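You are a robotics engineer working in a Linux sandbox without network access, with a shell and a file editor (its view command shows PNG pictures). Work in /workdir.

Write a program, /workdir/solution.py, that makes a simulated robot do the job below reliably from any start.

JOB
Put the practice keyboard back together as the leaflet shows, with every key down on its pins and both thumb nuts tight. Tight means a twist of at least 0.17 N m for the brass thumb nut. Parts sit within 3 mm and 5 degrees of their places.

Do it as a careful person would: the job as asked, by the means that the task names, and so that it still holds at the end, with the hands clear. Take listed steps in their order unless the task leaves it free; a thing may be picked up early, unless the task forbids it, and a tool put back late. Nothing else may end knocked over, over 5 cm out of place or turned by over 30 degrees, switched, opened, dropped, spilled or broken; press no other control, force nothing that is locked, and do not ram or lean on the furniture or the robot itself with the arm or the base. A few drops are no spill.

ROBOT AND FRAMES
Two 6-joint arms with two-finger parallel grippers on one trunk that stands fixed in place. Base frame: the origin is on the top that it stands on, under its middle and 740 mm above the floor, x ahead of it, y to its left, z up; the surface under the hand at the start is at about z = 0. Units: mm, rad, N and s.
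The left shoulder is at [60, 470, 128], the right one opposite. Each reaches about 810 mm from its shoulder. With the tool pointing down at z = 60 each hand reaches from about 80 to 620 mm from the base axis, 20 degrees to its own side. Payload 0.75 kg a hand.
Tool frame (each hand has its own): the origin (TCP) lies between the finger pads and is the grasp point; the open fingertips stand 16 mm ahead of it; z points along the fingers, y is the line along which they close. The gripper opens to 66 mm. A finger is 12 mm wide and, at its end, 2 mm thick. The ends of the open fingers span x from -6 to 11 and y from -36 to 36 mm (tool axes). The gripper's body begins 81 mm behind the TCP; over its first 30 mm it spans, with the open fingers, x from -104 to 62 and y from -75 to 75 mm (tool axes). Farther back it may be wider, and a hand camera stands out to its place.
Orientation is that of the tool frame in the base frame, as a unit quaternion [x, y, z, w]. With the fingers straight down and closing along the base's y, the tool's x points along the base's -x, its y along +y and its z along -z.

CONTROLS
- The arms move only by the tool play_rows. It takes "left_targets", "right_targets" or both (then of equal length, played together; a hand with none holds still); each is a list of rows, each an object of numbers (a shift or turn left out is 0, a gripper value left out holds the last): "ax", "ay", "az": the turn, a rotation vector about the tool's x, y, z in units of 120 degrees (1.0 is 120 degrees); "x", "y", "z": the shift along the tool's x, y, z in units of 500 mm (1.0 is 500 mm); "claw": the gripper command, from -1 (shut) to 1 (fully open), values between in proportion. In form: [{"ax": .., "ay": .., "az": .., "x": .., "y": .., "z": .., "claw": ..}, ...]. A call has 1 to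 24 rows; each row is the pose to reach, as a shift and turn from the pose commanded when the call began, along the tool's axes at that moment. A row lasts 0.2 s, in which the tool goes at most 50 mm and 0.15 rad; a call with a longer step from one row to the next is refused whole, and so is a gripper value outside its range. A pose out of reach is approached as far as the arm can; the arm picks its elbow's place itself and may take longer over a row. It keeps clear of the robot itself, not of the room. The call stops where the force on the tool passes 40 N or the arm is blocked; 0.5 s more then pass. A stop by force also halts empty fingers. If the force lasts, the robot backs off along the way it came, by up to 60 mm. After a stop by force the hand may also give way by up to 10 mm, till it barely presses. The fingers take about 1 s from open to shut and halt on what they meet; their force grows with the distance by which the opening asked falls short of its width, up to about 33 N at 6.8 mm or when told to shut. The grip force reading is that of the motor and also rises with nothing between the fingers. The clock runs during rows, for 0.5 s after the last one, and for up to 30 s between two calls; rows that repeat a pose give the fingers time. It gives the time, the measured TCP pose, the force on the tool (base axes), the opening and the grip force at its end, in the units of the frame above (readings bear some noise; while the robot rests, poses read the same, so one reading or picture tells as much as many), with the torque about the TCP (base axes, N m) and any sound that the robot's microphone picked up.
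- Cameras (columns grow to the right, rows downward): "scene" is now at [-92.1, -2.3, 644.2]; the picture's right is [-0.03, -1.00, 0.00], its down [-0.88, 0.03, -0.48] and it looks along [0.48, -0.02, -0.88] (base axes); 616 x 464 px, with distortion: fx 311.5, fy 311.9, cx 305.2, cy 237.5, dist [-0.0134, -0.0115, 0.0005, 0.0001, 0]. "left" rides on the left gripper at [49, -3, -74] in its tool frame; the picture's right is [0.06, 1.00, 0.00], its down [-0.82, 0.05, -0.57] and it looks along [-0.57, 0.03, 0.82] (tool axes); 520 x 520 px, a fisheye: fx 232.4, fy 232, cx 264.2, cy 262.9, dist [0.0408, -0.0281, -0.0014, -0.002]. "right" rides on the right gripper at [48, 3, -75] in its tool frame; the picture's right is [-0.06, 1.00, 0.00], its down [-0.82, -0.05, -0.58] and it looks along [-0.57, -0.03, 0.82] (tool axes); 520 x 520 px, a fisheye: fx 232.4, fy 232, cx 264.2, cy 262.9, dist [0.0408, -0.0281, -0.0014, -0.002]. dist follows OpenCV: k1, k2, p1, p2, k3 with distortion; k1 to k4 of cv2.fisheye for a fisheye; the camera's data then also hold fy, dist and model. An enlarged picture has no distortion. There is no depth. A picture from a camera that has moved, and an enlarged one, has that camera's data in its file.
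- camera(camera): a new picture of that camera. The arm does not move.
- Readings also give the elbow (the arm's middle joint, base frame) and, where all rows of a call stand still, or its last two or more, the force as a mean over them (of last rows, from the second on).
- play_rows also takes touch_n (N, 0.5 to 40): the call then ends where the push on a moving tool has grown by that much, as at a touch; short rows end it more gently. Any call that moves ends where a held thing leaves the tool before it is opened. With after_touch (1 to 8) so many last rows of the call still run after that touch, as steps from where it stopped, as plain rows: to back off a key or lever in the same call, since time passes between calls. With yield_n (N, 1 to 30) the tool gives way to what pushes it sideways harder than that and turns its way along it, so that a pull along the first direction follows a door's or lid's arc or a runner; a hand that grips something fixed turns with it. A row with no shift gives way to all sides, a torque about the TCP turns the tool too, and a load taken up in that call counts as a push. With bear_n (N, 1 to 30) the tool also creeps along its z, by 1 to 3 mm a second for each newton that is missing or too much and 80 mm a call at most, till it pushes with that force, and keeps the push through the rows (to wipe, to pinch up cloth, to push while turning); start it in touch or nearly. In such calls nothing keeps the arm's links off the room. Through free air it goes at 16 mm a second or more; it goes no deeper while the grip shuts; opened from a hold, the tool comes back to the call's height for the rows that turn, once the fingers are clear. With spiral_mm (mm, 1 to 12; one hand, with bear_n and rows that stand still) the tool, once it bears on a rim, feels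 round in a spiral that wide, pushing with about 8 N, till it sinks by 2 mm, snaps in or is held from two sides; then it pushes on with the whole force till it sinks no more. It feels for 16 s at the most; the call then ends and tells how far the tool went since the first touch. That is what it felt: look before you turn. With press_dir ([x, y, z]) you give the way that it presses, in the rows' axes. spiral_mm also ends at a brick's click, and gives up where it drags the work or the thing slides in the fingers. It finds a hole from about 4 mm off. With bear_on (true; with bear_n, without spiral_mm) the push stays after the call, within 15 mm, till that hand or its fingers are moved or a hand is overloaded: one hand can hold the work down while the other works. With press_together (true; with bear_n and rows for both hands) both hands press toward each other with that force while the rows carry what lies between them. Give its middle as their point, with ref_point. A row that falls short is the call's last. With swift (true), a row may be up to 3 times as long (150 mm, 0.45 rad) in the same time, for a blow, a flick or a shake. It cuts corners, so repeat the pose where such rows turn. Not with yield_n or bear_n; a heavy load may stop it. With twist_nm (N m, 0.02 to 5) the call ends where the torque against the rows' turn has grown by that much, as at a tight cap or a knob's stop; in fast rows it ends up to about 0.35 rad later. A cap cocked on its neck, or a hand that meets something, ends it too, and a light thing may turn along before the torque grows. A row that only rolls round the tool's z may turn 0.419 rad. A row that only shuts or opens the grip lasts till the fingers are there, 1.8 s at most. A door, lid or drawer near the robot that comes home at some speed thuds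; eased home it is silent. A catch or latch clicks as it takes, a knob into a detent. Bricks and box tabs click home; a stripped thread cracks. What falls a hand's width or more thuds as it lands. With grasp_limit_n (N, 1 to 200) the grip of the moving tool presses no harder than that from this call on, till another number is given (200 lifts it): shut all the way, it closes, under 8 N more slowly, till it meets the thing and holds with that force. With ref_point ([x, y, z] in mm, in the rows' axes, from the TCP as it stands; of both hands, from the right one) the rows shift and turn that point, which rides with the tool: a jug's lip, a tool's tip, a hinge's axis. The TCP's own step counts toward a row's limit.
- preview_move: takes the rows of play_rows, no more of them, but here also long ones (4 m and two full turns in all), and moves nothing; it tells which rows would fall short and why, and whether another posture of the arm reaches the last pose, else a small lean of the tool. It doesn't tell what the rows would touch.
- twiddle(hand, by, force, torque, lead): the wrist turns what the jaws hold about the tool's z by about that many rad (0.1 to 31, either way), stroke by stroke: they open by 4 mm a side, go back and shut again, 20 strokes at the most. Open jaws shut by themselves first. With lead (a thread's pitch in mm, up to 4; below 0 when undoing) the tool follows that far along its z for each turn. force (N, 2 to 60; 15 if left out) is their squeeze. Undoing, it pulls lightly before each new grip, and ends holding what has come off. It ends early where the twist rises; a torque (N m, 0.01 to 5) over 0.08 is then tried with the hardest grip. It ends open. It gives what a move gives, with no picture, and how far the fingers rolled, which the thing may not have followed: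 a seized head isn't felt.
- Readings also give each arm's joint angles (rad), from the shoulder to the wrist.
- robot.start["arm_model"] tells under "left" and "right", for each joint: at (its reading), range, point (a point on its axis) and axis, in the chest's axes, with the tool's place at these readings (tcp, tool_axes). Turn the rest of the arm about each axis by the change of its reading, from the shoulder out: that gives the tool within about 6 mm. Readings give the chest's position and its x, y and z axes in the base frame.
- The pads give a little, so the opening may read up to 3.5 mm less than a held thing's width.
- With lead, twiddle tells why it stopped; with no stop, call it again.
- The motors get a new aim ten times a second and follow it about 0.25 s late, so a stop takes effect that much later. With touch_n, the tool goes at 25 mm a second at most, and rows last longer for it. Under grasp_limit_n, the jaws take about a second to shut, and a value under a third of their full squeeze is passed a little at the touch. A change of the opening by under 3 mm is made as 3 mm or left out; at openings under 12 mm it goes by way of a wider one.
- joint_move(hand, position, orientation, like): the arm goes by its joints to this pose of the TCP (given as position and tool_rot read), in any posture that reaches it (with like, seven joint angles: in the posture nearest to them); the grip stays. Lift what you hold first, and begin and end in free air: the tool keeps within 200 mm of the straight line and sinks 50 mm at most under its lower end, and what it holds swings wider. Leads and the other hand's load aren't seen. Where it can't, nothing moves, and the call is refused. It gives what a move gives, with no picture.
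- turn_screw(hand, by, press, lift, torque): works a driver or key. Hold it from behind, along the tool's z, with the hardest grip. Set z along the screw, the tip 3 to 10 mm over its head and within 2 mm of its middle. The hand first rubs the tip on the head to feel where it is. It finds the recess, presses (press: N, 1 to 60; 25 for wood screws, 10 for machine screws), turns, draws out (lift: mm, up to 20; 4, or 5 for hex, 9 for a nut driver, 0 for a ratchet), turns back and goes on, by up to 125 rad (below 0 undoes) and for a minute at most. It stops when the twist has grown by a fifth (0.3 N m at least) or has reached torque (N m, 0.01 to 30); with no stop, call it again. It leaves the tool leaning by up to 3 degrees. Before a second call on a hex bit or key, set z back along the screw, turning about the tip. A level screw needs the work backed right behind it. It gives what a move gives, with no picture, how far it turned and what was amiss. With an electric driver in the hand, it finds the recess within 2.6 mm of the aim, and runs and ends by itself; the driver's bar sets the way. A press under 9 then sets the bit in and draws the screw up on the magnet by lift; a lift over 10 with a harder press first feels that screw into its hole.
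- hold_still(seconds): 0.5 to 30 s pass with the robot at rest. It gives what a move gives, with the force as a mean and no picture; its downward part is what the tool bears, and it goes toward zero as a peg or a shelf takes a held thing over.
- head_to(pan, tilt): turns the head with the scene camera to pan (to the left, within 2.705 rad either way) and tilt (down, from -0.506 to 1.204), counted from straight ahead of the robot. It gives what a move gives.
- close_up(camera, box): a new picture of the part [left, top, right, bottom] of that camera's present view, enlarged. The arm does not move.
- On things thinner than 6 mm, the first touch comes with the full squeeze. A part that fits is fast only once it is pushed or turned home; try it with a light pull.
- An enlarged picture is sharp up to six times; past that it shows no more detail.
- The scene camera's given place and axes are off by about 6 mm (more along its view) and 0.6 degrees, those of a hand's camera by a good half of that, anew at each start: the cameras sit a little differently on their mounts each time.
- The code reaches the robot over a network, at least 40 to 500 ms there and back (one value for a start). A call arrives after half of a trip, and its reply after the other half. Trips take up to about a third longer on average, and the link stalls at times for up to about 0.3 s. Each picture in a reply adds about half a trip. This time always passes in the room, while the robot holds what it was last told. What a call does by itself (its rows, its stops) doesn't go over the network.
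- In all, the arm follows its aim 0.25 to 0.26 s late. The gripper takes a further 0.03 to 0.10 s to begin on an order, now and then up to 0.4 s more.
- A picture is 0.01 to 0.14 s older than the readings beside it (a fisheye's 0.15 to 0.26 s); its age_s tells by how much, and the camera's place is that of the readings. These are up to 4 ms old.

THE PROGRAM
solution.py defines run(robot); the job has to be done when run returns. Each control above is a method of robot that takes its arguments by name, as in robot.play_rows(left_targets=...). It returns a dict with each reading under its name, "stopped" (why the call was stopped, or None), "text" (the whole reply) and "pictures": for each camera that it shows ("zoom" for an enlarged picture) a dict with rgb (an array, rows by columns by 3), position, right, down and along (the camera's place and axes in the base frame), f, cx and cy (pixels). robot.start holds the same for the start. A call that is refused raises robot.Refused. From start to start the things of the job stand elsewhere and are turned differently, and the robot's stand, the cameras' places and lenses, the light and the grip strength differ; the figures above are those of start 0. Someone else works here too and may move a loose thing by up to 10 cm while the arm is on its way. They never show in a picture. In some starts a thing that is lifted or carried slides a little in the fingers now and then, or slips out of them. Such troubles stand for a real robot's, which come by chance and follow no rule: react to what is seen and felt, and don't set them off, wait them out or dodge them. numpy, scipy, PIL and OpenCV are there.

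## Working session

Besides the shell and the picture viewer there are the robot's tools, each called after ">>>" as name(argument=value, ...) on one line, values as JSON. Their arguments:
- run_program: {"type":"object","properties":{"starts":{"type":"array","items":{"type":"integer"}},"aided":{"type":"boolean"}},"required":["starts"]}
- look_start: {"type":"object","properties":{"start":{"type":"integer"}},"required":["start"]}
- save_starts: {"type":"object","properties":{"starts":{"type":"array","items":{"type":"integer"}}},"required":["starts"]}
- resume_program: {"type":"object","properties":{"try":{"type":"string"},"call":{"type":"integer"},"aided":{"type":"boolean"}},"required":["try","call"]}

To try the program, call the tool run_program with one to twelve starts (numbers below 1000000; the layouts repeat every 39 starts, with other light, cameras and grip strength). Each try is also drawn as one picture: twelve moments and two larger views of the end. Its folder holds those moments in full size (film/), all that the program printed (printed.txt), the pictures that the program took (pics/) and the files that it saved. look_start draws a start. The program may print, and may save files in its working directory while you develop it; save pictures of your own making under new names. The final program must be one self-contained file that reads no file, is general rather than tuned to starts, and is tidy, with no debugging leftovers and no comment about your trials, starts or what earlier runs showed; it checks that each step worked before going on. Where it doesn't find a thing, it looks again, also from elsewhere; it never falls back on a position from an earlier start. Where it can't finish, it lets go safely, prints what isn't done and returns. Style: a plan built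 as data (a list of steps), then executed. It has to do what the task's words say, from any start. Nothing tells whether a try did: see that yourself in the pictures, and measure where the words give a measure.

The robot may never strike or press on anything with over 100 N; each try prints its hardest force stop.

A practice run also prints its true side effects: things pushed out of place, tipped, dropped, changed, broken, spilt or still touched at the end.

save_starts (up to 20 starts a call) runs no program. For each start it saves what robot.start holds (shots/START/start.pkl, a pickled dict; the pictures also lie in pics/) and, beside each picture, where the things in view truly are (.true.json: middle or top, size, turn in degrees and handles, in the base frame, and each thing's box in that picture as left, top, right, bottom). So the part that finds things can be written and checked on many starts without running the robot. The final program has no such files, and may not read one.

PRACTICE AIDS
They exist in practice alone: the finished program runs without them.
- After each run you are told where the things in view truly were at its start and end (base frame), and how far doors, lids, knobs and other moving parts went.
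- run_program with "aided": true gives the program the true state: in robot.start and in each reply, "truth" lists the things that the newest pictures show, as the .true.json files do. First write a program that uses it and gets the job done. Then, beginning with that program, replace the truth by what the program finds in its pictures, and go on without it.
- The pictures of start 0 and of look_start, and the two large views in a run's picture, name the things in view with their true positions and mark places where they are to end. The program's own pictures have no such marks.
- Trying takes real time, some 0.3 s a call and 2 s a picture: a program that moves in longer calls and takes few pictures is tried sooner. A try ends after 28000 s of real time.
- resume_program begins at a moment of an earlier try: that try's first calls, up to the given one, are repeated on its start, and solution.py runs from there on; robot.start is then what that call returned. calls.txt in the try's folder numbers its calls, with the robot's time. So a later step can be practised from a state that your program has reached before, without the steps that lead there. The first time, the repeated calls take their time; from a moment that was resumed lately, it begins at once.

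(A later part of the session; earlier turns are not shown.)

```bash
cd /workdir; cat src/i_route.py src/j_skills.py
```

```text
# -------------------------------------------------------- grasps and routes

LEANS = (0, 15, -15, 30, -30)
SPARE_GAP, RELEASE_GAP, CLOTH_HEIGHT, HAND_OVER_COST = 18.0, 6.0, 60.0, 7.0

# The tool's pose in the part's frame, the part's width between the fingers, and how little the grasp is liked.
Grasp = namedtuple('Grasp', 'tool width cost')
# An arm takes the part with a grasp: from the other hand, which then holds it at the meeting pose, or from where it
# lies, with the tool tilted sideways by some degrees if something stands close beside it.
Leg = namedtuple('Leg', 'arm grasp meeting tilt', defaults=(None, 0))


def nut_grasps():
    """Grasps across a nut's head: from above, and aslant for one that lies on its side."""
    for lean, yaw in product((0, 6, -6, 12, -12, 48, -48, 60, -60, 72, -72), range(0, 360, 30)):
        R = turn(Z, yaw) @ turn(Y, lean) @ DOWN
        yield Grasp(pose(NUT_HEAD - R @ (TIP - 4 * Z), R), NUT_WIDTH, abs(lean) / 20 + 2 * (lean < -20))


def bar_grasps(kind):
    """Grasps across a part from each of its long faces, with the camera to either end and the tool leaning or not."""
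    skin = kind.shape.skin(1.5)
    for face, (rank, station), depth in product(ANY_FACE, enumerate(kind.stations), kind.depths):
        section = skin[np.abs(skin[:, 0] - station) < 6] @ face.T
        top, depth = section[:, 2].max(), min(depth, np.ptp(section[:, 2]) - 1.5)
        across = section[section[:, 2] > top - depth, 1]
        for yaw, lean in product((0, 180), LEANS):
            R = turn(Z, yaw) @ turn(Y, lean) @ DOWN
            point = np.array([station, (across.min() + across.max()) / 2, top - depth + 5.5 * abs(R[2, 0])])
            cost = 0.5 * rank + abs(lean) / 20 + 0.15 * (12 - depth)
            yield Grasp(pose(R=face.T) @ pose(point - R @ TIP, R), np.ptp(across), cost)


@cache
def grasps_of(kind):
    return sorted(nut_grasps() if kind.round else bar_grasps(kind), key=lambda grasp: grasp.cost)


def strain(arm, poses):
    """How little an arm likes these poses for their nearness to its limits; infinite if it can't keep them."""
    total = 0.0
    for T in poses:
        q = arm.solve(T)
        if arm.chain.room(q) < 0.1 or q[2] - arm.chain.crook < 0.22:
            return np.inf
        total = max(total, 12 * (0.55 - q[2] + arm.chain.crook), 8 * (0.25 - arm.chain.room(q)))
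    return total


def backed(T, distance):
    return T @ pose(-distance * Z)


def taking_pose(part, leg):
    T = part.T @ leg.grasp.tool @ pose(TIP, turn(X, leg.tilt)) @ pose(-TIP)
    return shifted(T, 0.3 * leg.grasp.width * abs(np.radians(leg.tilt)) * Z)


def room_beside(points, bodies):
    """Clearance of these points, up to 5 mm, from all but the table and the mat."""
    return clearance(points[points[:, 2] > 5], [body for body in bodies if body[0] is not MAT], 5.0)


def pick(bench, arm, part, grasp):
    """The cost of picking a part up with this grasp, and the leg that does it."""
    best = np.inf, None
    for tilt in (0, 7, -7):
        leg = Leg(arm, grasp, tilt=tilt)
        T, cost = taking_pose(part, leg), grasp.cost + 0.3 * abs(tilt)
        cost += 12 * abs((part.T @ grasp.tool)[2, 1])
        if T[2, 2] < -0.72 and cost < best[0]:
            cost += strain(arm, [T, backed(T, 65), shifted(T, 45 * Z)]) + 0.3 * max(0, CLOTH_HEIGHT - apply(T, PALM_SKIN)[:, 2].min())
            if cost < best[0]:
                skin, bodies = apply(T, gripper_skin(grasp.width + SPARE_GAP / 2)), bench.world(part)
                if clearance(skin, bodies, 1.0) > 0.3:
                    best = min(best, (cost + 0.8 * (5 - room_beside(skin, bodies)), leg), key=first)
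    return best


def hover_height(place):
    """How far above its place a part is lined up: clear of what guides it, and of the keys."""
    return max(place.entry + 3, KEY_SEAT + KEY_HEIGHT + 4 - place.pose[2, 3])


def release_height(bench, part, tool, width):
    """How far above this pose the tool has to stay for its fingers to open."""
    skin, bodies = apply(tool, gripper_skin(width + RELEASE_GAP)), bench.world(part)
    low, high = -0.4, 32.0
    while high - low > 0.6:
        height = 0.0 if low < 0 else (low + high) / 2
        low, high = (low, height) if clearance(skin + height * Z, bodies, 2.0) > 1.0 else (height, high)
    return high


def seating(bench, arm, part, grasp, place, drops):
    """The least cost of seating a part held so, and the pose in the frame that it then gets.

    drops remembers the release heights that were already worked out.
    """
    best = np.inf, None
    if len(part.kind.alike) == 1 and (grasp.tool[0, 3] > -15 or grasp.tool[0, 0] < 0):
        return best
    for seat in (place.pose @ alike for alike in part.kind.alike):
        tool = bench.frame @ seat @ grasp.tool
        if tool[2, 2] < (-0.2 if part.kind.round else -0.75) and abs(tool[2, 1]) < 0.2:
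            cost = strain(arm, [tool, shifted(tool, (hover_height(place) + 10) * Z)])
            if cost < best[0]:
                tag = tuple(np.rint(4 * tool + 0.123).ravel())
                if tag not in drops:
                    drops[tag] = release_height(bench, part, tool, grasp.width)
                best = min(best, (cost + 0.3 * drops[tag] if drops[tag] < place.entry - 2 else np.inf, seat), key=first)
    return best


def meeting_pose(bench, part, giver, held, taken):
    """A pose of the part in which both hands can hold it with these grasps, or None."""
    tools = {giver: held.tool, bench.other(giver): taken.tool}
    left, right = (tools[arm] for arm in bench.arms)
    up, across = -unit(left[:3, 2] + right[:3, 2]), apply(left, -200 * Z) - apply(right, -200 * Z)
    if np.linalg.norm(across) < 200 or left[:3, 2] @ right[:3, 2] < -0.3:
        return None
    skin = gripper_skin(taken.width + SPARE_GAP)
    for T in (taken.tool, backed(taken.tool, 30)):
        if min(shape.distance(apply(inv(B) @ T, skin)).min() for shape, B in gripper(held.tool, held.width + SPARE_GAP)) < 14:
            return None
    across = unit(across - up * (up @ across))
    level = pose(R=np.array([np.cross(across, up), across, up])) @ pose(-(left[:3, 3] + right[:3, 3]) / 2)
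    for (x, z), yaw in product(((200, 130), (160, 130), (240, 140), (180, 180)), (0, 25, -25, 50, -50)):
        T = pose((x, 0, z), turn(Z, yaw)) @ level
        if all(strain(arm, [T @ tool, backed(T @ tool, 65)]) < 1 for arm, tool in tools.items()):
            points = np.vstack([apply(T @ left, skin), apply(T @ right, skin), apply(T, part.kind.skin)])
            if clearance(points, bench.world(part)) > 22:
                return T
    return None


def holding(part):
    return Grasp(inv(part.at), part.width, 0.0)


def route(bench, part, place):
    """The cheapest legs, with up to two hand-overs, after which a hand can seat the part; with their cost."""
    grasps, drops = grasps_of(part.kind), {}

    def cheapest(options):
        return sorted((option for option in options if option[0] < np.inf), key=first)

    def handed(one, two):
        meeting = None if one.arm is two.arm else meeting_pose(bench, part, one.arm, one.grasp, two.grasp)
        return None if meeting is None else two._replace(meeting=meeting)

    if part.holder:
        starts = [(0.0, Leg(part.holder, holding(part)))]
    else:
        starts = cheapest(pick(bench, arm, part, grasp) for arm, grasp in product(bench.arms, grasps))
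    best = np.inf, []
    for cost, leg in starts:
        if cost < best[0]:
            best = min(best, (cost + seating(bench, leg.arm, part, leg.grasp, place, drops)[0], [leg]), key=first)
    if best[0] < HAND_OVER_COST + 4 or part.kind.round:
        return best
    ends = cheapest((grasp.cost + seating(bench, arm, part, grasp, place, drops)[0], Leg(arm, grasp))
                    for arm, grasp in product(bench.arms, grasps))
    for cost, start, end in cheapest((a + b + HAND_OVER_COST, start, end) for (a, start), (b, end) in product(starts, ends)):
        if cost >= best[0]:
            return best
        if leg := handed(start, end):
            return cost, [start, leg]
    for grasp, arm in product(grasps, bench.arms):
        between = Leg(arm, grasp)
        out = next(((cost, start, leg) for cost, start in starts[:40] if (leg := handed(start, between))), None)
        back = out and next(((cost, leg) for cost, end in ends[:40] if (leg := handed(between, end))), None)
        if back:
            return min(best, (out[0] + grasp.cost + back[0] + 2 * HAND_OVER_COST, [*out[1:], back[1]]), key=first)
    return best


# ------------------------------------------------------------------- skills

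IN_HAND = spread(1.5, 1.5)
# Views of the frame for calibrating an arm: bearing from the frame's middle, counted from the shoulder's; the tool's
# tilt and its roll joint in degrees; its distance in mm.
CALIBRATION_VIEWS = ((0, 40, 20, 230), (35, 35, -50, 190), (-35, 30, -120, 170), (0, 20, -60, 140), (-30, 45, 60, 170),
                     (20, 30, 130, 150), (0, 60, 0, 330), (45, 50, 70, 260), (-20, 40, -140, 130), (10, 35, 150, 200))
LOOKOUTS = [np.array([x, y, 0.0]) for x in (400, 170) for y in (280, -280, 0)]


def survey(bench):
    """Finds the frame, the mat and the parts, and corrects the head camera's pose by the first two."""
    view = bench.overview()
    given = view.T
    T, merit = Finder(view, bench.fixtures).find(KEY_FRAME, UPRIGHT, 8)
    if merit < 0.15:
        raise Trouble('the frame was not found')
    frame = pose(T[:3, 3] * [1, 1, 0], turn(Z, heading(T[:3, 0])))
    view.T = frame @ inv(T) @ view.T
    mat, leaflet, pivot = frame @ MAT_AT, (LEAFLET, frame @ LEAFLET_AT), frame[:3, 3]
    result = best_fit([view], [(FRAME, frame)], [(MAT, mat), leaflet], spread(4, 0.5), pivot, 0.55, 4)
    if result.score < 0.35:
        raise Trouble('the frame was not made out clearly')
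    view.T = inv(result.motion) @ view.T
    mat = best_fit([view], [(MAT, mat)], [(FRAME, frame)], spread((5, 5, 0.1), (0.02, 0.02, 1)), pivot, 0.5, 4).motion @ mat
    view.T = inv(fit([view], [(FRAME, frame), (MAT, mat)], [leaflet], spread(3, 0.3), pivot).motion) @ view.T
    bench.frame, bench.scene_error = frame, view.T @ inv(given)
    bench.fixtures += [(MAT, mat), (TRAY, mat), leaflet]
    log('frame', frame[:3, 3], heading(frame[:3, 0]), merit, result.score)  # dbg
    search(bench, view, bench.parts)


def search(bench, view, parts):
    """Looks for these parts in a view: for those that lie upright, then any way up, then on top of other things."""
    finder = Finder(view, bench.world())
    for rests, tries, on_top, least in ((UPRIGHT, 7, False, 0.5), (ANY_FACE, 16, False, 0.2), (ANY_FACE, 16, True, 0.2)):
        for part in parts:
            if part.at is None and (part.losses or not on_top):
                T, merit = finder.find(part.kind, rests, tries, on_top)
                if merit > least:
                    part.put(T)
                    finder.learn(*part.body)
                    log('found', part.kind.name, '%.2f' % merit, part.middle.round(), T[2, :3])  # dbg
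    keep('search', view, bench.world())  # dbg


def look_for(bench, kind=None):
    """Searches for missing parts with the head camera and with the hands'; with these first if a part is lost again."""
    missing = bench.missing(kind)
    spots = [part.last_seen for part in missing if part.losses] + LOOKOUTS
    looks = [partial(bench.peer, spot) for spot in spots]
    looks.insert(len(looks) if any(part.losses > 1 for part in missing) else 0, bench.overview)
    for look in looks:
        if bench.missing(kind):
            search(bench, look(), missing)


def calibrate(bench, side):
    """Shows an arm's camera the frame from all round, and learns from that where the arm truly is."""
    arm = next(arm for arm in bench.arms if arm.side == side)
    middle = apply(bench.frame, FRAME.middle)
    bearing = heading(arm.chain.shoulder - middle)
    for swing, tilt, roll, distance in CALIBRATION_VIEWS:
        R = turn(Z, bearing + swing * arm.chain.sign) @ turn(Y, tilt) @ DOWN
        q = arm.solve(backed(pose(middle, R), distance))
        if q is None:
            continue
        T = arm.pose(np.r_[q[:5], np.radians(roll)])
        if strain(arm, [T]) == np.inf or clearance(apply(T, gripper_skin(OPEN + 30)) - 20 * Z, bench.world()) < 20:
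            continue
        bench.travel(arm, T)
        view = bench.look(arm)
        doubt = spread(*((12, 2.5), (5, 1.2), (3, 0.7))[min(len(arm.sightings), 2)])
        known = [body for body in bench.world() if body[0].owner is not None]
        rough = best_fit([view], known, [], doubt, apply(view.T, 100 * Z), 0.35, 10)
        view.T = inv(rough.motion) @ view.T
        frame, *rest = bench.world()
        fine = best_fit([view], [frame], rest, spread(1.5, 0.5), middle, 0.5, 2)
        view.T = inv(fine.motion) @ view.T
        log('calib', side, (swing, tilt, roll, distance), '%.2f %.2f' % (rough.score, fine.score), fine.count, step_between(arm.eye(), view.T, middle) * [1, 1, 1, 57.3, 57.3, 57.3])  # dbg
        keep('calib', view, bench.world())  # dbg
        if fine.score > 0.42:
            arm.learn(view.T, middle)
    if len(arm.sightings) < 4:
        raise Trouble(f'the {side} arm could not be calibrated')
    bench.park(arm)


def approach_gap(bench, part, leg):
    """The widest opening, up to the usual one, with which the fingers pass what lies beside the part."""
    T, bodies = taking_pose(part, leg), bench.world(part)
    gaps = leg.grasp.width + np.array([SPARE_GAP, 13, 9])
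    return next((gap for gap in gaps if room_beside(apply(T, gripper_skin(gap)), bodies) > 3), leg.grasp.width + 6)


def take(bench, part, leg):
    """Looks closely at a part and grips it; gives up early if it isn't where the leg was planned for."""
    arm, giver, planned = leg.arm, part.holder, part.T
    bench.travel(arm, backed(taking_pose(part, leg), 65))
    arm.grip(leg.grasp.width + 35)
    view = bench.look(arm)
    if bench.sight([view], part, spread(4, 2) if giver else spread((4, 4, 1.5), (1, 1, 2)), 4) < 0.4:
        if giver:
            raise Trouble(f'the {part.kind.name} is not seen in the other hand')
        part.lose()
        search(bench, view, [part])
        return
    if not giver and np.any(np.array(apart(planned, part.T)) > (12, 8)):
        return
    arm.grip(approach_gap(bench, part, leg))
    for distance in (35, 24):
        arm.glide(backed(taking_pose(part, leg), distance))
    if bench.sight([bench.look(arm)], part, spread(1.5, 1)) < 0.35:
        arm.glide(backed(arm.pose(), 45))
        return
    for distance in (16, 4):
        arm.glide(backed(taking_pose(part, leg), distance))
    arm.glide(taking_pose(part, leg), press=0)
    arm.grip(0)
    if not -4.5 < arm.gap - leg.grasp.width < 2:
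        arm.grip(approach_gap(bench, part, leg))
        arm.glide(backed(arm.pose(), 45))
        raise Trouble(f'the fingers missed the {part.kind.name}')
    part.put(arm.pose() @ inv(leg.grasp.tool), arm)
    if giver:
        giver.grip(part.width + SPARE_GAP)
        giver.glide(backed(giver.pose(), 50))
        bench.park(giver)
    else:
        arm.glide(shifted(arm.pose(), 42 * Z))
    part.width = leg.grasp.width
    check_hold(bench, part, [bench.look(arm)])


def slipped(bench, part):
    """Whether a held part has left the fingers; it is then looked for in the place that it was over, or anywhere."""
    if part.holder.gap > part.width - 4.5:
        return False
    for place in PLACES:
        seat = bench.frame @ place.pose
        over = np.linalg.norm((apply(seat, place.kind.shape.middle) - part.middle)[:2]) < 6
        if over and place.kind is part.kind and not bench.seated(place):
            part.put(seat, place=place)
            return True
    part.lose()
    return True


def seen_in_hand(bench, part, views):
    """Measures how a part lies in the hand, where it may have slid or swung; tells whether it was made out."""
    before, best = part.at, (0.36, None)
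    if bench.sight(views, part, IN_HAND) > 0.4:
        return True
    for swing, slide in product((0, 12, -12, 25, -25, 45, -45), (0, 9, -9)):
        part.at = nudged(before, np.r_[slide * X, np.radians(swing) * Y], TIP - 5 * Z)
        score = bench.sight(views, part, spread((4, 1.5, 4), (2, 6, 2)), 2) - 0.002 * (abs(swing) + abs(slide))
        best = max(best, (score, part.at), key=first)
        if score > 0.55:
            break
    part.at = before if best[1] is None else best[1]
    return best[1] is not None


def check_hold(bench, part, views):
    if slipped(bench, part):
        raise Trouble(f'the {part.kind.name} slipped out of the hand')
    if not seen_in_hand(bench, part, views):
        raise Trouble(f'the {part.kind.name} is not made out in the hand')


def set_down(bench, part):
    """Lays a held part on the freest spot of the mat, and lets go of it."""
    arm, kind, bodies = part.holder, part.kind, bench.world(part)
    faces = [face @ alike[:3, :3] for face, alike in product(ANY_FACE, kind.alike)]
    rest = min(faces, key=lambda R: R[2] @ part.at[2, :3])
    skin = np.vstack([gripper_skin(part.width + SPARE_GAP), apply(part.at, kind.skin)])
    others, options = [body for body in bodies if body[0] is not MAT], []
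    for x, y, yaw in product(range(-190, 60, 30), range(150, 390, 20), range(0, 360, 45)):
        R = turn(Z, yaw) @ rest
        spot = apply(bench.frame, (x, y * arm.chain.sign, MAT_TOP - (kind.skin @ R[2]).min()))
        tool = pose(spot - R @ kind.shape.middle * [1, 1, 0], R) @ inv(part.at)
        if (cost := strain(arm, [tool, shifted(tool, 60 * Z)])) < np.inf:
            options.append((cost - clearance(apply(tool, skin) + 25 * Z, [(shape, shifted(T, 25 * Z)) for shape, T in others]), tool))
    if not options:
        raise Trouble(f"the {kind.name} can't be set down")
    tool = min(options, key=first)[1]
    bench.travel(arm, shifted(tool, 60 * Z))
    for height in (45, 32, 22, 14, 7, 1):
        arm.glide(shifted(tool, height * Z), press=0)
        if arm.pose()[2, 3] > tool[2, 3] + height + 8:
            break
    arm.grip(part.width + SPARE_GAP)
    part.put(tool @ part.at)
    arm.glide(shifted(arm.pose(), 45 * Z))


def fetch(bench, place):
    """Gets a part for this place into a hand that can seat it."""
    for _ in range(10):
        held = [part for part in bench.parts if part.holder]
        if not held:
            look_for(bench, place.kind)
        loose = [part for part in bench.parts if part.kind is place.kind and part.at is not None and not part.place]
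        cost, legs, part = min(((*route(bench, part, place), part) for part in held or loose), key=first, default=(np.inf, [], None))
        log('route', place.name, '%.1f' % cost, [(leg.arm.side, apply(leg.grasp.tool, TIP).round(), leg.grasp.tool[:3, 2].round(1), leg.tilt) for leg in legs])  # dbg
        if held and cost == np.inf:
            set_down(bench, part)
        elif cost == np.inf:
            for part in loose:
                part.lose()
            raise Trouble(f'no {place.kind.name} was found that can be brought to its place')
        elif not held:
            bench.park(bench.other(legs[0].arm))
            take(bench, part, legs[0])
        elif len(legs) > 1:
            bench.travel(part.holder, legs[1].meeting @ inv(part.at))
            take(bench, part, legs[1])
        else:
            return part
    raise Trouble(f'the {place.kind.name} was not got hold of')


def withdraw(bench):
    """Draws the hands back from whatever they are close to: upward with a part, else with the fingers a little open."""
    for arm in bench.arms:
        part = bench.held_by(arm)
        if part:
            arm.grip(0)
        holds = part and not slipped(bench, part)
        start, others = arm.pose(), bench.world(part) + bench.grippers(bench.other(arm))
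        if clearance(apply(start, bench.skin(arm)), others) < 20:
            if not holds and arm.reply[arm.side + '_grasp_force'] > 3:
                arm.grip(arm.gap + RELEASE_GAP + 2)
            ways = [shifted(start, distance * (Z if holds else -start[:3, 2])) for distance in (45, 30, 15)]
            arm.glide(next((T for T in ways if arm.room(T) > 0.03), start))


def recover(bench, afresh):
    """Frees the hands after trouble and looks at everything again; afresh sets down what is held."""
    withdraw(bench)
    if bench.frame is None:
        return
    view = bench.overview()
    bench.find_frame(view)
    for part in bench.parts:
        if part.at is not None and not part.place and not part.holder:
            if bench.sight([view], part, spread((2, 2, 1), (1, 1, 1.5))) < 0.3:
                part.lose()
    search(bench, view, bench.missing())
    for part in bench.parts:
        if part.holder and (afresh or not seen_in_hand(bench, part, [bench.look(part.holder)])):
            set_down(bench, part)
```

```bash
cd /workdir; cat src/jk_seat.py src/jl_nut.py src/k_plan.py; cat dev/debug.py
```

```text
# ------------------------------------------------------------------ seating

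# Sideways offsets in mm at which a part that stands on its pins is tried, from the middle outward.
FEELING = [0.45 * np.sqrt(k) * turn(Z, 137.5 * k)[0] for k in range(18)]
SEATED = 3.0


def misses(T, seat, place):
    """How far the points where a part at T meets its guides are from where they are on this seat."""
    guides = apply(inv(seat) @ place.pose, place.guides)
    return apply(T, guides) - apply(seat, guides)


class Seating:
    """The way of a held part down to its seat; heights count from there."""

    def __init__(self, bench, part, place):
        self.bench, self.part, self.place, self.arm = bench, part, place, part.holder
        cost, self.seat = seating(bench, self.arm, part, holding(part), place, {})
        if cost == np.inf:
            raise Trouble(f"the {part.kind.name} can't be seated as it is held")

    def tool(self, height, aside=0):
        return shifted(self.bench.frame @ self.seat, height * Z + aside) @ inv(self.part.at)

    def misses(self):
        return misses(inv(self.bench.frame) @ self.part.T, self.seat, self.place)

    @property
    def height(self):
        return self.misses()[:, 2].max()

    @property
    def aside(self):
        return np.linalg.norm(self.misses()[:, :2], axis=1).max()

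    def look(self):
        view = self.bench.look(self.arm)
        self.bench.sight_frame(view)
        check_hold(self.bench, self.part, [view] + (self.bench.glance() if len(self.part.kind.alike) > 1 else []))
        log(' seen', self.misses().ravel())  # dbg

    def go(self, height, aside=0, press=None):
        self.arm.glide(self.tool(height, aside), press)
        log(' at', '%.1f' % height, self.misses().ravel())  # dbg

    def rock(self, count, height, press):
        """One more push, a little to one side and, for a round part, with a twist."""
        if count and self.part.kind.round:
            self.seat = self.seat @ pose(R=turn(Z, 20 * (-1) ** count))
        self.go(height, FEELING[count], press)

    def line_up(self):
        """Comes down in ever shorter steps till the part is just over its guides."""
        entry, hover = self.place.entry, hover_height(self.place)
        self.bench.travel(self.arm, self.tool(hover + 18))
        self.look()
        self.go(hover + 10)
        self.go(hover + 4)
        self.look()
        for height in np.arange(hover - 2, entry + 7, -6):
            self.go(height)
        for attempt in range(4):
            if attempt:
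                self.go(entry + 11)
                self.go(entry + 7)
            self.go(entry + 4)
            self.go(entry + 2, press=0)
            if self.aside < self.place.play * (1 + 0.25 * attempt) or self.height < entry - 2:
                break

    def enter(self):
        """Gets the part onto its guides, feeling about with a light push if it comes to stand on them."""
        entry = self.place.entry
        self.go(entry - 4.5, press=0)
        for count in range(len(FEELING)):
            if self.height < entry - 2.5 or count % 5 == 1:
                self.look()
            if self.height < entry - 2.5:
                return
            if np.ptp(self.misses()[:, 2]) > 4:
                break
            self.rock(count, min(self.height, entry) - 1.5, self.place.press)
        self.give_up("didn't find its guides")

    def sink(self, to):
        """Goes down along the guides, rocking the part where it sticks."""
        stuck = 0
        while self.height > to + (2.5 if stuck > 1 else 1.2):
            before = self.height
            self.rock(stuck, max(before - 9, to), self.place.press * min(stuck, 3) / 2)
            stuck += self.height > before - 1
            if stuck > 7:
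                self.give_up('stuck on the way down')
        self.look()

    def give_up(self, why):
        self.go(hover_height(self.place) + 8, press=0)
        raise Trouble(f'the {self.part.kind.name} {why}')

    def let_go(self):
        self.arm.grip(self.part.width + RELEASE_GAP)
        self.part.put(self.bench.frame @ self.place.pose, place=self.place)
        self.arm.glide(shifted(self.arm.pose(), 22 * Z))
        self.arm.grip(50)


def inspect(bench, part, view):
    """How far in mm a part that was let go is seen from its place; infinite if it isn't made out there."""
    place = part.place
    bench.sight_frame(view, without=part)
    views = [view] + bench.glance(part)
    for doubt in (spread((0.7, 0.7, 3), (0.7, 1.5, 0.7)), spread((3, 3, 12), (4, 6, 2))):
        part.at = place.pose
        score = bench.sight(views, part, doubt)
        log(' SEATED', place.name, '%.2f' % score, misses(part.at, place.pose, place).ravel())  # dbg
        if score > 0.38:
            off = misses(part.at, place.pose, place)
            return max(off[:, 2].max(), np.linalg.norm(off[:, :2], axis=1).max())
    return np.inf


def fit_part(bench, place):
    """Seats a part and sees that it sits; one that doesn't is taken up again where the fingers can get at it."""
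    part, off = bench.seated(place), np.inf
    if part is None:
        part = fetch(bench, place)
        way = Seating(bench, part, place)
        way.line_up()
        way.enter()
        way.sink(release_height(bench, part, way.tool(0), part.width))
        way.let_go()
        off = inspect(bench, part, bench.look(way.arm))
    if off > SEATED:
        off = inspect(bench, part, bench.peer(part.middle))
    if off == np.inf:
        part.lose()
        raise Trouble(f'the {part.kind.name} is not seen in its place')
    if off > SEATED:
        part.put(part.T)
        if route(bench, part, place)[0] < np.inf:
            raise Trouble(f'the {part.kind.name} is {off:.0f} mm off its place')
        part.put(part.T, place=place)
        print(f'the {place.name} seems to sit {off:.0f} mm off, and is out of reach there')
    else:
        part.at = place.pose


# --------------------------------------------------------------- tightening

# Half a stroke in rad and the thread's pitch in mm; the twist in N m that a nut gets, and the least that will do
# where the frame turns along under that.
STROKE, LEAD, FULL_TWIST, ENOUGH_TWIST = 2.7, 1.0, 0.28, 0.22


class Screwing:
    """Runs a nut down its stud, stroke by stroke; its height counts from the rail."""

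    def __init__(self, bench, place):
        self.bench, self.place, self.nut = bench, place, bench.seated(place)
        self.arm = bench.arms[int(place.pose[1, 3] < 0)]
        self.idle_twists, self.wanted = [0.06], FULL_TWIST

    @property
    def height(self):
        return self.nut.at[2, 3] - self.place.pose[2, 3] + THREAD

    def tool(self, above=0.0):
        """The tool's pose over the nut at the start of a stroke, as upright as the arm's reach allows."""
        head = apply(self.nut.T, NUT_HEAD) + above * Z
        bearing = heading(self.arm.chain.shoulder - head)
        for tilt in np.arange(0, 20, 0.5):
            q = self.arm.solve(backed(pose(head, turn(Z, bearing) @ turn(Y, tilt) @ DOWN), TIP[2] - 2))
            if q is not None and q[2] - self.arm.chain.crook > 0.3:
                return self.arm.pose(np.r_[q[:5], self.arm.chain.sign * STROKE])
        raise Trouble(f'the {self.place.name} is out of reach')

    def look(self):
        view = self.bench.look(self.arm)
        self.bench.sight_frame(view, without=self.nut)
        if self.bench.sight([view] + self.bench.glance(self.nut), self.nut, spread((0.7, 0.7, 1.5), 0.5)) < 0.3:
            raise Trouble(f'the {self.place.name} is not made out on its stud')
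        self.nut.at = shifted(self.place.pose, (self.height - THREAD) * Z)
        log(' NUT %.2f' % self.height, step_between(self.tool(), self.arm.pose()) * [1, 1, 1, 57.3, 57.3, 57.3], self.bench.frame[:3, 3])  # dbg

    def come_down(self):
        self.bench.park(self.bench.other(self.arm))
        self.bench.travel(self.arm, self.tool(45))
        self.arm.grip(NUT_WIDTH + 14)
        self.arm.glide(self.tool(30))
        self.look()
        self.arm.glide(self.tool(18))
        self.arm.glide(self.tool(9))

    def grip(self):
        """Takes the nut lightly, with the fingers at its head and the hand on its axis."""
        for _ in range(3):
            off = apply(inv(self.arm.pose()), self.tool()[:3, 3])
            if np.all(np.abs(off) < (1.2, 2.0, 2.5)):
                break
            if off[2] < 4:
                self.arm.glide(self.tool(5))
            self.arm.glide(self.tool())
        self.arm.grip(NUT_WIDTH - 3.5)
        self.arm.bear_down(3 if self.height > THREAD - 1.2 else 0)

    def release(self):
        self.arm.bear_down(0)
        self.arm.grip(NUT_WIDTH + 11)

    def pull_up(self):
        """Turns on in small steps with the hardest grip, as long as the nut resists; tells whether it got tight."""
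        self.arm.grip(0)
        self.arm.bear_down(6)
        twists, friction = [0.0], np.median(self.idle_twists)
        while self.arm.rolled < STROKE + 0.25 and len(twists) < 18:
            self.arm.roll(0.02, 0.03)
            twists.append(self.arm.twist - friction)
            log('  pull %.3f %.2f' % (self.arm.rolled, twists[-1]), self.arm.gap)  # dbg
            if sum(twists[-3:]) / 3 > self.wanted:
                return True
            if len(twists) > 4 and np.mean(twists[-2:]) < 0.08:
                break
        if max(twists) > ENOUGH_TWIST:
            self.wanted = max(self.wanted - 0.02, ENOUGH_TWIST)
        return False

    def run_down(self):
        """Strokes, slowly when the nut may come to sit, till it is tight."""
        least = self.height
        for _ in range(16):
            self.grip()
            stopped = self.arm.roll(STROKE - self.arm.rolled, 0.4 if least > 2.2 else 0.12, twist_nm=0.12)
            log('  stroke', stopped, '%.2f' % self.arm.rolled, self.arm.twist, self.arm.gap, self.arm.reply[self.arm.side + '_grasp_force'], self.arm.reply[self.arm.side + '_ft_force'])  # dbg
            tight = (stopped or self.arm.twist > 0.17) and self.pull_up()
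            run = LEAD * (self.arm.rolled + STROKE) / (2 * np.pi)
            if tight and self.height - run > 2.5:
                self.arm.roll(-STROKE - self.arm.rolled, 0.2)
                tight, run = False, 0.0
            self.release()
            self.nut.at = shifted(self.nut.at, -min(run, self.height) * Z)
            if tight:
                return
            self.arm.roll(-STROKE - self.arm.rolled, 0.4)
            self.idle_twists.append(-self.arm.twist)
            self.look()
            least = min(least - run, self.height)
        raise Trouble(f"the {self.place.name} doesn't get tight")


def tighten(bench, place):
    work = Screwing(bench, place)
    work.come_down()
    work.run_down()
    work.arm.grip(OPEN)
    work.arm.glide(shifted(backed(work.arm.pose(), 25), 8 * unit(work.arm.chain.shoulder - work.nut.middle)))
    work.look()
    if work.height > 2:
        raise Trouble(f'the {place.name} is not down on the rail')


# ----------------------------------------------------------------- the plan

Step = namedtuple('Step', 'what action arguments')

PLAN = [Step('finding the frame and the parts', survey, ()),
        *(Step(f'calibrating the {side} arm', calibrate, (side,)) for side in ('left', 'right')),
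        Step('looking for parts that were not seen', look_for, ()),
        *(Step(f'seating the {place.name}', fit_part, (place,)) for place in PLACES),
        *(Step(f'tightening the {place.name}', tighten, (place,)) for place in NUT_PLACES)]
ATTEMPTS = 6


def worked(what, action, *arguments):
    """Runs an action, and tells whether it went well; if not, it prints why."""
    try:
        action(*arguments)
    except Exception as trouble:
        print(f'{what}: {trouble}')
        log('TROUBLE', what, repr(trouble), '' if isinstance(trouble, Trouble) else traceback.format_exc())  # dbg
        return False
    return True


def carry_out(bench, step):
    for attempt in range(ATTEMPTS):
        log('==', step.what, 't', max(arm.reply['t'] for arm in bench.arms), 'call', bench.robot.n)  # dbg
        if worked(step.what, step.action, bench, *step.arguments):
            return True
        worked('looking again', recover, bench, attempt % 2 == 1)
    return False


def clear_hands(bench):
    for part in bench.parts:
        if part.holder:
            set_down(bench, part)
    for arm in bench.arms:
        bench.park(arm)


def run(robot):
    robot = Counted(robot)  # dbg
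    bench = Bench(robot) if not RESUME else resumed(robot)  # dbg
    bench = Bench(robot)  # fin
    for index, step in enumerate(PLAN):
        if skip(bench, step):  # dbg
            continue  # dbg
        if not carry_out(bench, step):
            print('Not done:', '; '.join(left.what for left in PLAN[index:]))
            break
    else:
        print('The keyboard is together and both thumb nuts are tight.')
    any(worked('clearing the hands', clear_hands, bench) for _ in range(3))


import pickle, time, os, traceback
np.set_printoptions(precision=2, suppress=True, linewidth=220)
_LOG = open('log.txt', 'w'); _T0 = time.time(); _N = [0]
def log(*a):
    print('%4.0f' % (time.time() - _T0), *a, file=_LOG); _LOG.flush()
def keep(name, view, world):
    _N[0] += 1
    shapes = {id(v): k for k, v in globals().items() if isinstance(v, Shape)}
    shapes.update({id(v): f'WHITE_KEYS[{i}]' for i, v in enumerate(WHITE_KEYS)}); shapes.update({id(v): f'FINGERS[{i}]' for i, v in FINGERS.items()})
    d = {k: v for k, v in view.__dict__.items() if k not in ('log', 'rgb', 'grippers')}
    d['png'] = cv2.imencode('.png', view.rgb)[1]
    pickle.dump((d, [(shapes[id(s)], T) for s, T in world], [(shapes[id(s)], T) for s, T in view.grippers]), open('k%03d_%s.pkl' % (_N[0], name), 'wb'))
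    log('    [k%03d]' % _N[0])

RESUME = None
ONLY = None
class Counted:
    def __init__(self, robot): self._r, self.n = robot, 0
    def __getattr__(self, name):
        f = getattr(self._r, name)
        if not callable(f) or name == 'Refused': return f
        def g(**k):
            self.n += 1
            return f(**k)
        return g
def _named():
    d = {k: v for k, v in globals().items() if isinstance(v, (Shape, Kind))}
    for n in ('WHITE_KEYS', 'KEYS', 'PLACES'): d.update({f'{n}[{i}]': v for i, v in enumerate(globals()[n])})
    return d
_AT = [0]
def skip(bench, step):
    i = [s is step for s in PLAN].index(True)
    if i < _AT[0] or (ONLY and i not in ONLY): return True
    names = {id(v): k for k, v in _named().items()}; names[id(bench.robot)] = 'robot'
    names.update({id(c): c.__name__ for c in (Bench, Arm, Part, Chain, View)})
    class P(pickle.Pickler):
        def persistent_id(self, o): return names.get(id(o))
    for a in bench.arms: a.reply = {k: v for k, v in a.reply.items() if k.startswith(('left', 'right')) or k in ('t', 'stopped', 'text')}
    if bench.head is not None: bench.head.rgb = bench.head.log = None
    with open('state_%02d_call%d.pkl' % (i, bench.robot.n), 'wb') as f: P(f).dump(bench)
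def load_state(path, robot):
    class U(pickle.Unpickler):
        def persistent_load(self, k): return robot if k == 'robot' else eval(k)
    return U(open(path, 'rb')).load()
def resumed(robot):
    import glob
    f = glob.glob('/workdir/runs/%s/state_%02d_call*.pkl' % RESUME)[0]
    _AT[0], robot.n = RESUME[1], int(f.split('call')[-1][:-4])
    bench = load_state(f, robot)
    for p in bench.parts: p.__dict__.setdefault('losses', 0); p.__dict__.setdefault('last_seen', None)
    if getattr(bench, 'head', None) is None: bench.head = View(robot._r.camera(camera='scene')['pictures']['scene']); robot.n += 1
    return bench
```

```bash
cd /workdir; ./tr 029_start56 1850 2060 "glide\|  frame " | head -70
```

```text
1854 grip left 0 6.8 28.5 None
1859 STOP left stopped in row 7 (left hand): the held thing left the tool; the commanded pose is now the measured one ['t: 1395.1', 'stopped in row 7 
1859 TROUBLE seating the front slat Trouble('the left arm was stopped: stopped in row 7 (left hand): the held thing left the tool; the commanded pose 
1860 grip left 0 0.0 22.5 None
1862 travel left [280. 470. 280.] via 2 margin 7.0 q [ 0.01 -0.44 1.84 -0.03 1.76 -0.05]
1870 sight red rail 0.94 211 [-0.04 -0.07 0.03 0.11 0.02 0.05] [k230]
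1870 sight thumb nut 0.70 38 [ 0.02 -0.2 -0.01 0.06 0.02 -0. ] [k231]
1870 sight thumb nut 0.63 48 [-0.04 -0.08 -0.05 0.01 -0.03 0. ] [k232] [k233]
1874 sight front slat 0.21 78 [-1.57 -4.97 -0.96 1.98 -0.15 -2.14] [k235]
1874 sight front slat 0.18 77 [-1.45 -1.74 -1.21 0.22 5.15 -5.61] [k237]
1874 sight front slat 0.23 71 [-1.15 -1.26 -0.98 -0.81 4.85 -4.45] [k238]
1874 sight front slat 0.21 67 [-1.67 -1.92 -1.08 -0.62 6.08 -4.46] [k240]
1874 sight front slat 0.18 86 [-1.79 -4.47 0.03 2.39 -0.17 -2.56] [k242]
1874 sight front slat 0.22 98 [-0.22 -5.78 0.71 2.16 1.13 0.89] [k243]
1875 sight front slat 0.24 62 [-1.21 -1.19 -0.78 -1.36 6.2 -3.22] [k244]
1875 sight front slat 0.38 63 [-1.91 1.15 -2.15 -0.52 7.22 0.02] [k245]
1875 sight front slat 0.24 108 [-2.39 -5.91 2.61 2.05 5.36 1.11] [k247]
1875 sight front slat 0.19 105 [-0.41 -5.98 0.84 2.05 0.76 1.29] [k248]
1875 sight front slat 0.31 104 [-1.19 -5.94 5.33 1.84 -6.13 1.39] [k249]
1875 sight front slat 0.22 49 [-0.44 1.19 -0.56 -0.52 0.98 0.18] [k250]
1875 sight front slat 0.24 45 [-1.32 1.02 -1.25 -0.99 4.35 -0.29] [k252]
1875 sight front slat 0.16 113 [-0.57 2.69 1.27 -0.96 -4.34 -0.59] [k253]
1875 sight front slat 0.26 115 [-2.84 1.43 2.75 -0.84 -3.3 -0.01] [k254]
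1876 travel left [214. 197. 105.] via 2 margin 7.0 q [ 1.06 -0.05 2.06 -0.03 1.15 1. ]
1886 grip left 18.0 18.1 0.1 None
1888 == seating the front slat t 1428.9 call 782
1889 route front slat 5.1 [('left', array([ 0., 0., 20.]), array([ 0., 0., -1.]), 0)]
1889 travel left [214. 197. 110.] via 0 margin 7.0 q [ 1.06 -0.05 2.05 -0.03 1.16 1. ]
1891 grip left 43.0 42.9 0.1 None
1892 sight front slat 0.01 118 [-0.17 -4.04 -0.02 0.06 0.01 -1.37] [k256]
1896 found front slat 0.60 [288. 391. 21.] [-0.01 0. 1. ] [k257]
1897 route front slat 5.1 [('left', array([ 0., 0., 20.]), array([ 0., 0., -1.]), 0)]
1897 travel left [288. 389. 109.] via 2 margin 7.0 q [ 0.34 -0.29 2.3 -0.02 1.15 -1.28]
1903 grip left 43.0 42.9 0.1 None
1904 sight front slat 0.03 115 [-3.8 -6.57 -0.32 -0.17 -0.05 1.02] [k258]
1917 found front slat 0.51 [513. 309. 21.] [0.07 0. 1. ] [k259]
1918 route front slat 5.1 [('left', array([ 0., 0., 20.]), array([ 0., 0., -1.]), 0)]
1918 travel left [522. 308. 108.] via 2 margin 7.0 q [ 0.33 0.55 1.18 -0.01 1.5 0.2 ]
1929 grip left 43.0 42.9 0.0 None
1929 sight front slat 0.01 118 [ 0.24 3.97 0.01 -0.04 0.01 0.57] [k260]
1932 found front slat 0.56 [613. 502. 13.] [-0. 0. 1.] [k261]
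1933 route front slat 5.1 [('left', array([ 0., 0., 20.]), array([ 0., 0., -1.]), 0)]
1933 travel left [613. 505. 101.] via 2 margin 7.0 q [-0.07 0.79 0.78 -0.03 1.59 1.4 ]
1939 grip left 43.0 42.9 0.1 None
1940 sight front slat 0.04 118 [-2.51 10.01 1.51 1.05 -0.07 0.45] [k262] [k263]
1942 TROUBLE seating the front slat Trouble('a pose is out of the reach of the left arm') 
1942 travel left [280. 470. 280.] via 2 margin 7.0 q [ 0.01 -0.44 1.84 -0.03 1.76 -0.05]
1950 sight red rail 0.92 212 [ 0.01 -0.01 0.03 0.07 -0.06 0.03] [k264]
1950 sight thumb nut 0.69 38 [ 0.04 -0.02 -0.03 0.03 0.03 0. ] [k265]
1950 sight thumb nut 0.65 46 [ 0.13 0.05 -0. 0. -0.01 0. ] [k266] [k267]
1998 == seating the front slat t 1478.5 call 803
1998 TROUBLE seating the front slat Trouble('a pose is out of the reach of the left arm') 
2016 sight red rail 0.93 211 [ 0.01 -0. -0.05 0.04 0.03 0.03] [k268]
2016 sight thumb nut 0.70 39 [ 0.05 0.04 -0.04 0.05 0.02 -0. ] [k269]
2016 sight thumb nut 0.63 48 [-0.08 -0.04 -0.05 -0.01 -0.03 0. ] [k270]
```

```bash
cd /workdir; cat show.py; cat dev/found.py; cat src/f_find.py; python dev/found.py 029_start56 0.6 267
```

```text
exec(open('/workdir/dev/lib.py').read())
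# show.py run cols scale n1 n2 ... [box=l,t,r,b] [raw]
args=[a for a in sys.argv[4:] if a.isdigit()];box=next((eval(a[4:]) for a in sys.argv if a.startswith('box=')),None);ims=[]
for n in map(int,args):
    v,W=kept(sys.argv[1],n);W=W+[g for g in v.grippers if g[0].owner is not None];v.grippers=[g for g in v.grippers if g[0].owner is None]
    ims.append(overlay(v,W,[] if 'raw' in sys.argv else None,float(sys.argv[3]),1.2,box=box))
sheet(ims,int(sys.argv[2]))
exec(open('/workdir/dev/lib.py').read())
# found.py run scale n... : edge samples coloured by whether they are found
def found_im(v,W,scale,box=None,gain=1.5):
    e=Edges(v,W+v.grippers,1,limit=700);off,bel=e.match(2);noise=np.hypot(.45,.12/e.scale);f=bel*np.exp(-.5*(off/(2*noise))**2)
    im=np.clip(cv2.resize(v.rgb,None,fx=scale,fy=scale,interpolation=cv2.INTER_CUBIC).astype(float)*gain,0,255).astype(np.uint8)
    for p,g,s in zip(e.pixels,f,e.sharp):
        cv2.circle(im,tuple(np.rint((p+.5)*scale-.5).astype(int).tolist()),1 if s<.3 else 2,(0,255,0) if g>.5 else (255,255,0) if g>.25 else (255,0,0),-1)
    lo=np.maximum(e.pixels.min(0)-15,0)*scale;hi=(e.pixels.max(0)+15)*scale
    return im[int(lo[1]):int(hi[1]),int(lo[0]):int(hi[0])]
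if __name__=='__main__' and len(sys.argv)>3:
    sheet([found_im(*kept(sys.argv[1],int(n)),float(sys.argv[2])) for n in sys.argv[3:]],len(sys.argv)-3)
# ------------------------------------------------------------ finding parts

WORK_AREA = ((-20, 660), (-620, 620))
TONES = np.array([[1 / 3, 1, 0], [1 / 3, -1, 1], [1 / 3, 0, -1]])
ANY_FACE = [turn(X, angle) for angle in (0, 90, -90, 180)]
UPRIGHT = ANY_FACE[:1]
SURE = 0.55


def mosaic(pictures, f=900.0):
    """One view from several enlarged pictures of a camera at rest."""
    tiles = [View(picture) for picture in pictures]
    span = np.vstack([(np.array([0 * t.size, t.size]) - 0.5 - t.c) / t.f for t in tiles])
    c, size = -span.min(0) * f, (np.ptp(span, axis=0) * f).astype(int)
    rgb = np.zeros((size[1], size[0], 3), np.uint8)
    for t in tiles:
        cv2.warpAffine(t.rgb, np.c_[np.diag(f / t.f), c - t.c * f / t.f], tuple(size), rgb, cv2.INTER_LINEAR,
                       cv2.BORDER_TRANSPARENT)
    return View(dict(pictures[0], rgb=rgb, f=f, cx=c[0], cy=c[1]))


def likeness(tones, wanted, slack=1.0):
    """From 0 to 1: how well brightness and hue, as TONES gives them, match."""
    miss = np.square(tones - wanted)
    hue = 0.07 + 0.1 * np.hypot(wanted[..., 1], wanted[..., 2])
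    return np.exp(-0.5 * (miss[..., 0] / 0.09 + (miss[..., 1] + miss[..., 2]) / hue ** 2) / slack ** 2)


def paint_tones(names, light=1.0):
    return (np.log(np.array([PAINT[name] for name in names]) * np.reshape(light, (-1, 1)) + 14) @ TONES).astype(np.float32)


def ground_under(points, world):
    """Height of the highest body, or of the table, at each point's place."""
    eye = np.r_[points[:, :2].mean(0), 1e6]
    rays = unit(points * [1, 1, 0] - eye)
    depth = np.min([np.full(len(points), np.inf)] + [shape.hit(apply(inv(T), eye), rays @ T[:3, :3])[0] for shape, T in world], 0)
    return np.where(np.isfinite(depth), eye[2] + depth * rays[:, 2], 0)


def resting(kind, T, supports):
    """The pose in which a part comes to rest when it is let down from T onto these bodies."""
    for _ in range(2):
        points, weight = apply(T, kind.skin), apply(T, kind.shape.middle * [0, 0, 1])
        arms = np.c_[np.ones(len(points)), points[:, :2] - weight[:2]]
        need = ground_under(points, supports) - points[:, 2]
        low = need > need.max() - 40
        lift, along_x, along_y = linprog([1, 0, 0], -arms[low], -need[low], bounds=[(None, None), (-0.3, 0.3), (-0.3, 0.3)]).x
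        T = nudged(T, np.array([0, 0, lift, along_y, -along_x, 0]), weight)
    return T


class Finder:
    """Searches one view for parts, among what the known world doesn't explain."""

    def __init__(self, view, world):
        self.view, self.world, self.eye = view, list(world), view.T[:3, 3]
        self.mat = [body for body in world if body[0] is MAT]
        self.cell = max(1, int(view.f[0] / 400))
        self.pixels = np.stack(np.meshgrid(*(np.arange(0, n, self.cell) for n in view.size)), -1)
        self.tones = (view.log[::self.cell, ::self.cell] @ TONES).astype(np.float32)
        self.depth, self.expected = np.zeros(self.pixels.shape[:2]), np.zeros_like(self.tones)
        body = self._expect(np.s_[:, :])
        self.plain = np.zeros(body.shape, np.float32)
        if self.mat:
            width = int(45 * view.f[0] / self.cell / self.eye[2]) * 2 + 1
            around = cv2.medianBlur(np.ascontiguousarray(view.rgb[::self.cell, ::self.cell]), min(width, 151))
            self.plain = likeness(self.tones, (np.log(around + 14.0) @ TONES).astype(np.float32), 0.8)
        on_mat = np.isin(body, [i for i, (shape, _) in enumerate(world) if shape is MAT])
        if on_mat.sum() > 500:
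            self.tones -= np.median(self.tones[on_mat], 0) - paint_tones(['mat'])
        else:
            middle = np.all(np.abs(view.on_level(self.pixels, 0)[..., :2] - [310, 0]) < [200, 400], -1)
            self.tones -= np.median(self.tones[middle], 0) - paint_tones(['mat', 'mat', 'table']).mean(0)
        self.taken = (body >= 0) & ~on_mat
        self._explain()

    def _expect(self, window):
        size = self.depth[window].shape
        rays = np.array_split(self.view.rays(self.pixels[window].reshape(-1, 2)), size[0] * size[1] // 20000 + 1)
        depth, body, _, colour = map(np.concatenate, zip(*(trace(self.world + self.view.grippers, self.eye, part) for part in rays)))
        self.depth[window], self.expected[window] = depth.reshape(size), (colour @ TONES).reshape(*size, 3)
        return body.reshape(size)

    def _explain(self):
        taken = cv2.dilate(self.taken.astype(np.uint8), np.ones((3, 3))) > 0
        self.familiar = np.maximum(likeness(self.tones, self.expected, 2.0), taken)
        self.explained = np.maximum(self.plain, np.where(taken, 0.3 + 0.7 * likeness(self.tones, self.expected, 2.0),
                                                         likeness(self.tones, self.expected, 0.8)))

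    def learn(self, shape, T):
        """Adds a body to what is known."""
        self.world.append((shape, T))
        cells = np.maximum(self.view.project(apply(T, shape.corners)) // self.cell, 0).astype(int)
        window = np.s_[max(cells[:, 1].min() - 4, 0):cells[:, 1].max() + 5, max(cells[:, 0].min() - 4, 0):cells[:, 0].max() + 5]
        if self.depth[window].size:
            self.taken[window] |= self._expect(window) == len(self.world) - 1
            self._explain()

    def _cells(self, points):
        pixels = self.view.project(points)
        cells = np.clip(np.rint(pixels / self.cell).astype(int), 0, np.array(self.depth.shape[::-1]) - 1)
        return (cells[..., 1], cells[..., 0]), self.view.shows(pixels)

    def _evidence(self, points, normals, paints):
        """For patches of some guesses: their likeness, how much they speak for a new part, and whether they are in view."""
        cells, shown = self._cells(points)
        sight = self.eye - points
        distance = np.linalg.norm(sight, axis=-1)
        shown &= (np.sum(sight * normals, -1) > 0.2 * distance) & (self.depth[cells] > distance - 8)
        up = normals[..., 2] > 0.7
        wanted = np.where(up[..., None], paint_tones(paints), paint_tones(paints, SIDE_SHADE))
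        like, old = likeness(self.tones[cells], wanted, np.where(up & (paints != 'brass'), 1.15, 1.9)), self.explained[cells]
        return like, (0.1 + 0.9 * like) * (1 - old) - old * (1 - like), shown

    def guesses(self, kind, rest, supports, count):
        """The likeliest poses for a part of this kind that lies with one of its faces on the supports."""
        points, normals, paints = kind.patches
        outward = RANDOM.permutation(np.flatnonzero(normals @ rest[2] > -0.7))[:300]
        points = (points - kind.shape.middle) @ rest.T
        height = kind.shape.middle @ rest[2] - (kind.shape.corners @ rest[2]).min()
        pitch = 8 if kind is KEY_FRAME else 3
        grid = np.stack(np.meshgrid(*(np.arange(lo, hi, pitch) for lo, hi in WORK_AREA), 0.0), -1)
        spots = grid.reshape(-1, 3)
        spots[:, 2] = cv2.dilate(ground_under(spots, supports).reshape(grid.shape[:2]), np.ones((5, 5))).ravel() + height
        odd = np.max([likeness(self.tones, tone, 1.9) for light in (1, SIDE_SHADE) for tone in paint_tones(kind.paints, light)], 0)
        odd = cv2.morphologyEx((odd * (1 - self.explained) > 0.35).astype(np.uint8), cv2.MORPH_OPEN, np.ones((2, 2)))
        cells, shown = self._cells(spots)
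        spots = spots[shown & (cv2.dilate(odd, np.ones((11, 11)))[cells] > 0)].astype(np.float32)
        turns = np.array([turn(Z, a) for a in np.arange(0, 360, kind.turn_step)], np.float32)
        spot, which = (a.ravel() for a in np.indices((len(spots), len(turns))))
        for used, kept in ((12, 60000), (40, 6000), (300, 6000)):
            chosen = outward[:used]
            offsets, facing = (np.einsum('tij,nj->tni', turns, a) for a in (points[chosen], normals[chosen] @ rest.T))
            merit = np.zeros(len(spot))
            for part in np.array_split(np.arange(len(spot)), len(spot) * used // 200000 + 1):
                _, news, shown = self._evidence(spots[spot[part], None] + offsets[which[part]], facing[which[part]], paints[chosen])
                merit[part] = np.sum(news * shown, 1) / (shown.sum(1) + 0.1 * len(chosen))
            best = np.argsort(-merit)[:kept]
            spot, which, merit = spot[best], which[best], merit[best]
        found = []
        while len(spot) and len(found) < count and merit[0] > 0.03:
            R = turns[which[0]].astype(float) @ rest
            found.append(pose(spots[spot[0]] - R @ kind.shape.middle, R))
            close = np.linalg.norm(spots[spot] - spots[spot[0]], axis=1) < 14
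            close &= turns[which, :, 0] @ turns[which[0], :, 0] > (-2 if kind.round and abs(rest[2, 2]) > 0.5 else 0.9)
            spot, which, merit = spot[~close], which[~close], merit[~close]
        return found

    def judge(self, kind, T, supports):
        """Fits a guess to the edges; gives the pose and a merit that counts edges, colours and surroundings."""
        middle, doubt = apply(T, kind.shape.middle), spread((6, 6, 5), (0.6, 0.6, 3))
        if kind is not KEY_FRAME:
            T = resting(kind, T, supports)
            rise = apply(T, kind.shape.middle)[2] - middle[2]
            T = resting(kind, shifted(T, (self.eye - middle) * [1, 1, 0] * rise / (self.eye - middle)[2]), supports)
            middle, doubt = apply(T, kind.shape.middle), spread((3, 3, 2), (2, 2, 12 if kind.round else 2.5))
        result = fit([self.view], [(kind.shape, T)], self.world, doubt, middle, searches=2, limit=400)
        T = result.motion @ T
        points, normals, paints = kind.patches
        like, news, shown = self._evidence(apply(T, points), normals @ T[:3, :3].T, paints)
        if result.count < 12 or shown.sum() < 0.12 * len(shown) or not self._dot_agrees(kind, T):
            return T, 0.0
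        self.debug = (result.score, result.count, like[shown].mean(), news[shown].mean(), self._stands_out(kind, T))  # dbg
        return T, result.score * np.sqrt(like[shown].mean() * self._stands_out(kind, T)) * np.clip(news[shown].mean() / 0.1, 0, 1)

    def _stands_out(self, kind, T):
        """How much of the picture just around a part shows the table, the mat or known bodies."""
        if not self.mat:
            return 1.0
        outline = np.zeros(self.depth.shape, np.uint8)
        cv2.fillConvexPoly(outline, cv2.convexHull(np.rint(self.view.project(apply(T, kind.skin)) / self.cell).astype(np.int32)), 1)
        ring = cv2.dilate(outline, np.ones((13, 13))) > cv2.dilate(outline, np.ones((5, 5)))
        return self.familiar[ring].mean() if ring.any() else 0.0

    def _dot_agrees(self, kind, T):
        dots = [solid for solid in kind.shape.solids if solid.top in DOTS]
        if not dots or unit(self.eye - T[:3, 3]) @ T[:3, 2] < 0.3:
            return True
        ring = dots[0].corners.mean((0, 1, 2)) + [r * turn(Z, a)[0] for r in (3, 5, 6.5) for a in range(0, 360, 20)]
        hue = unit(self.tones[self._cells(apply(T, ring))[0]].mean(0)[1:] - paint_tones(['ivory'])[0, 1:])
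        agreement = unit(paint_tones(DOTS)[:, 1:] - paint_tones(['ivory'])[0, 1:]) @ hue
        return agreement[DOTS.index(dots[0].top)] > agreement.max() - 0.03

    def find(self, kind, rests, tries, on_top=False):
        """The likeliest pose of one more part of this kind, and its merit; it lies on the mat or on top of anything."""
        best, supports = (None, 0.0), [body for body in self.world if body[0].owner is not None] if on_top else self.mat
        for rest in rests:
            for guess in self.guesses(kind, rest, supports, tries):
                T, merit = self.judge(kind, guess, supports)
                best = max(best, (T, merit * (1 if rest is rests[0] else 0.9)), key=itemgetter(1))
                if best[1] > SURE:
                    return best
        return best
```

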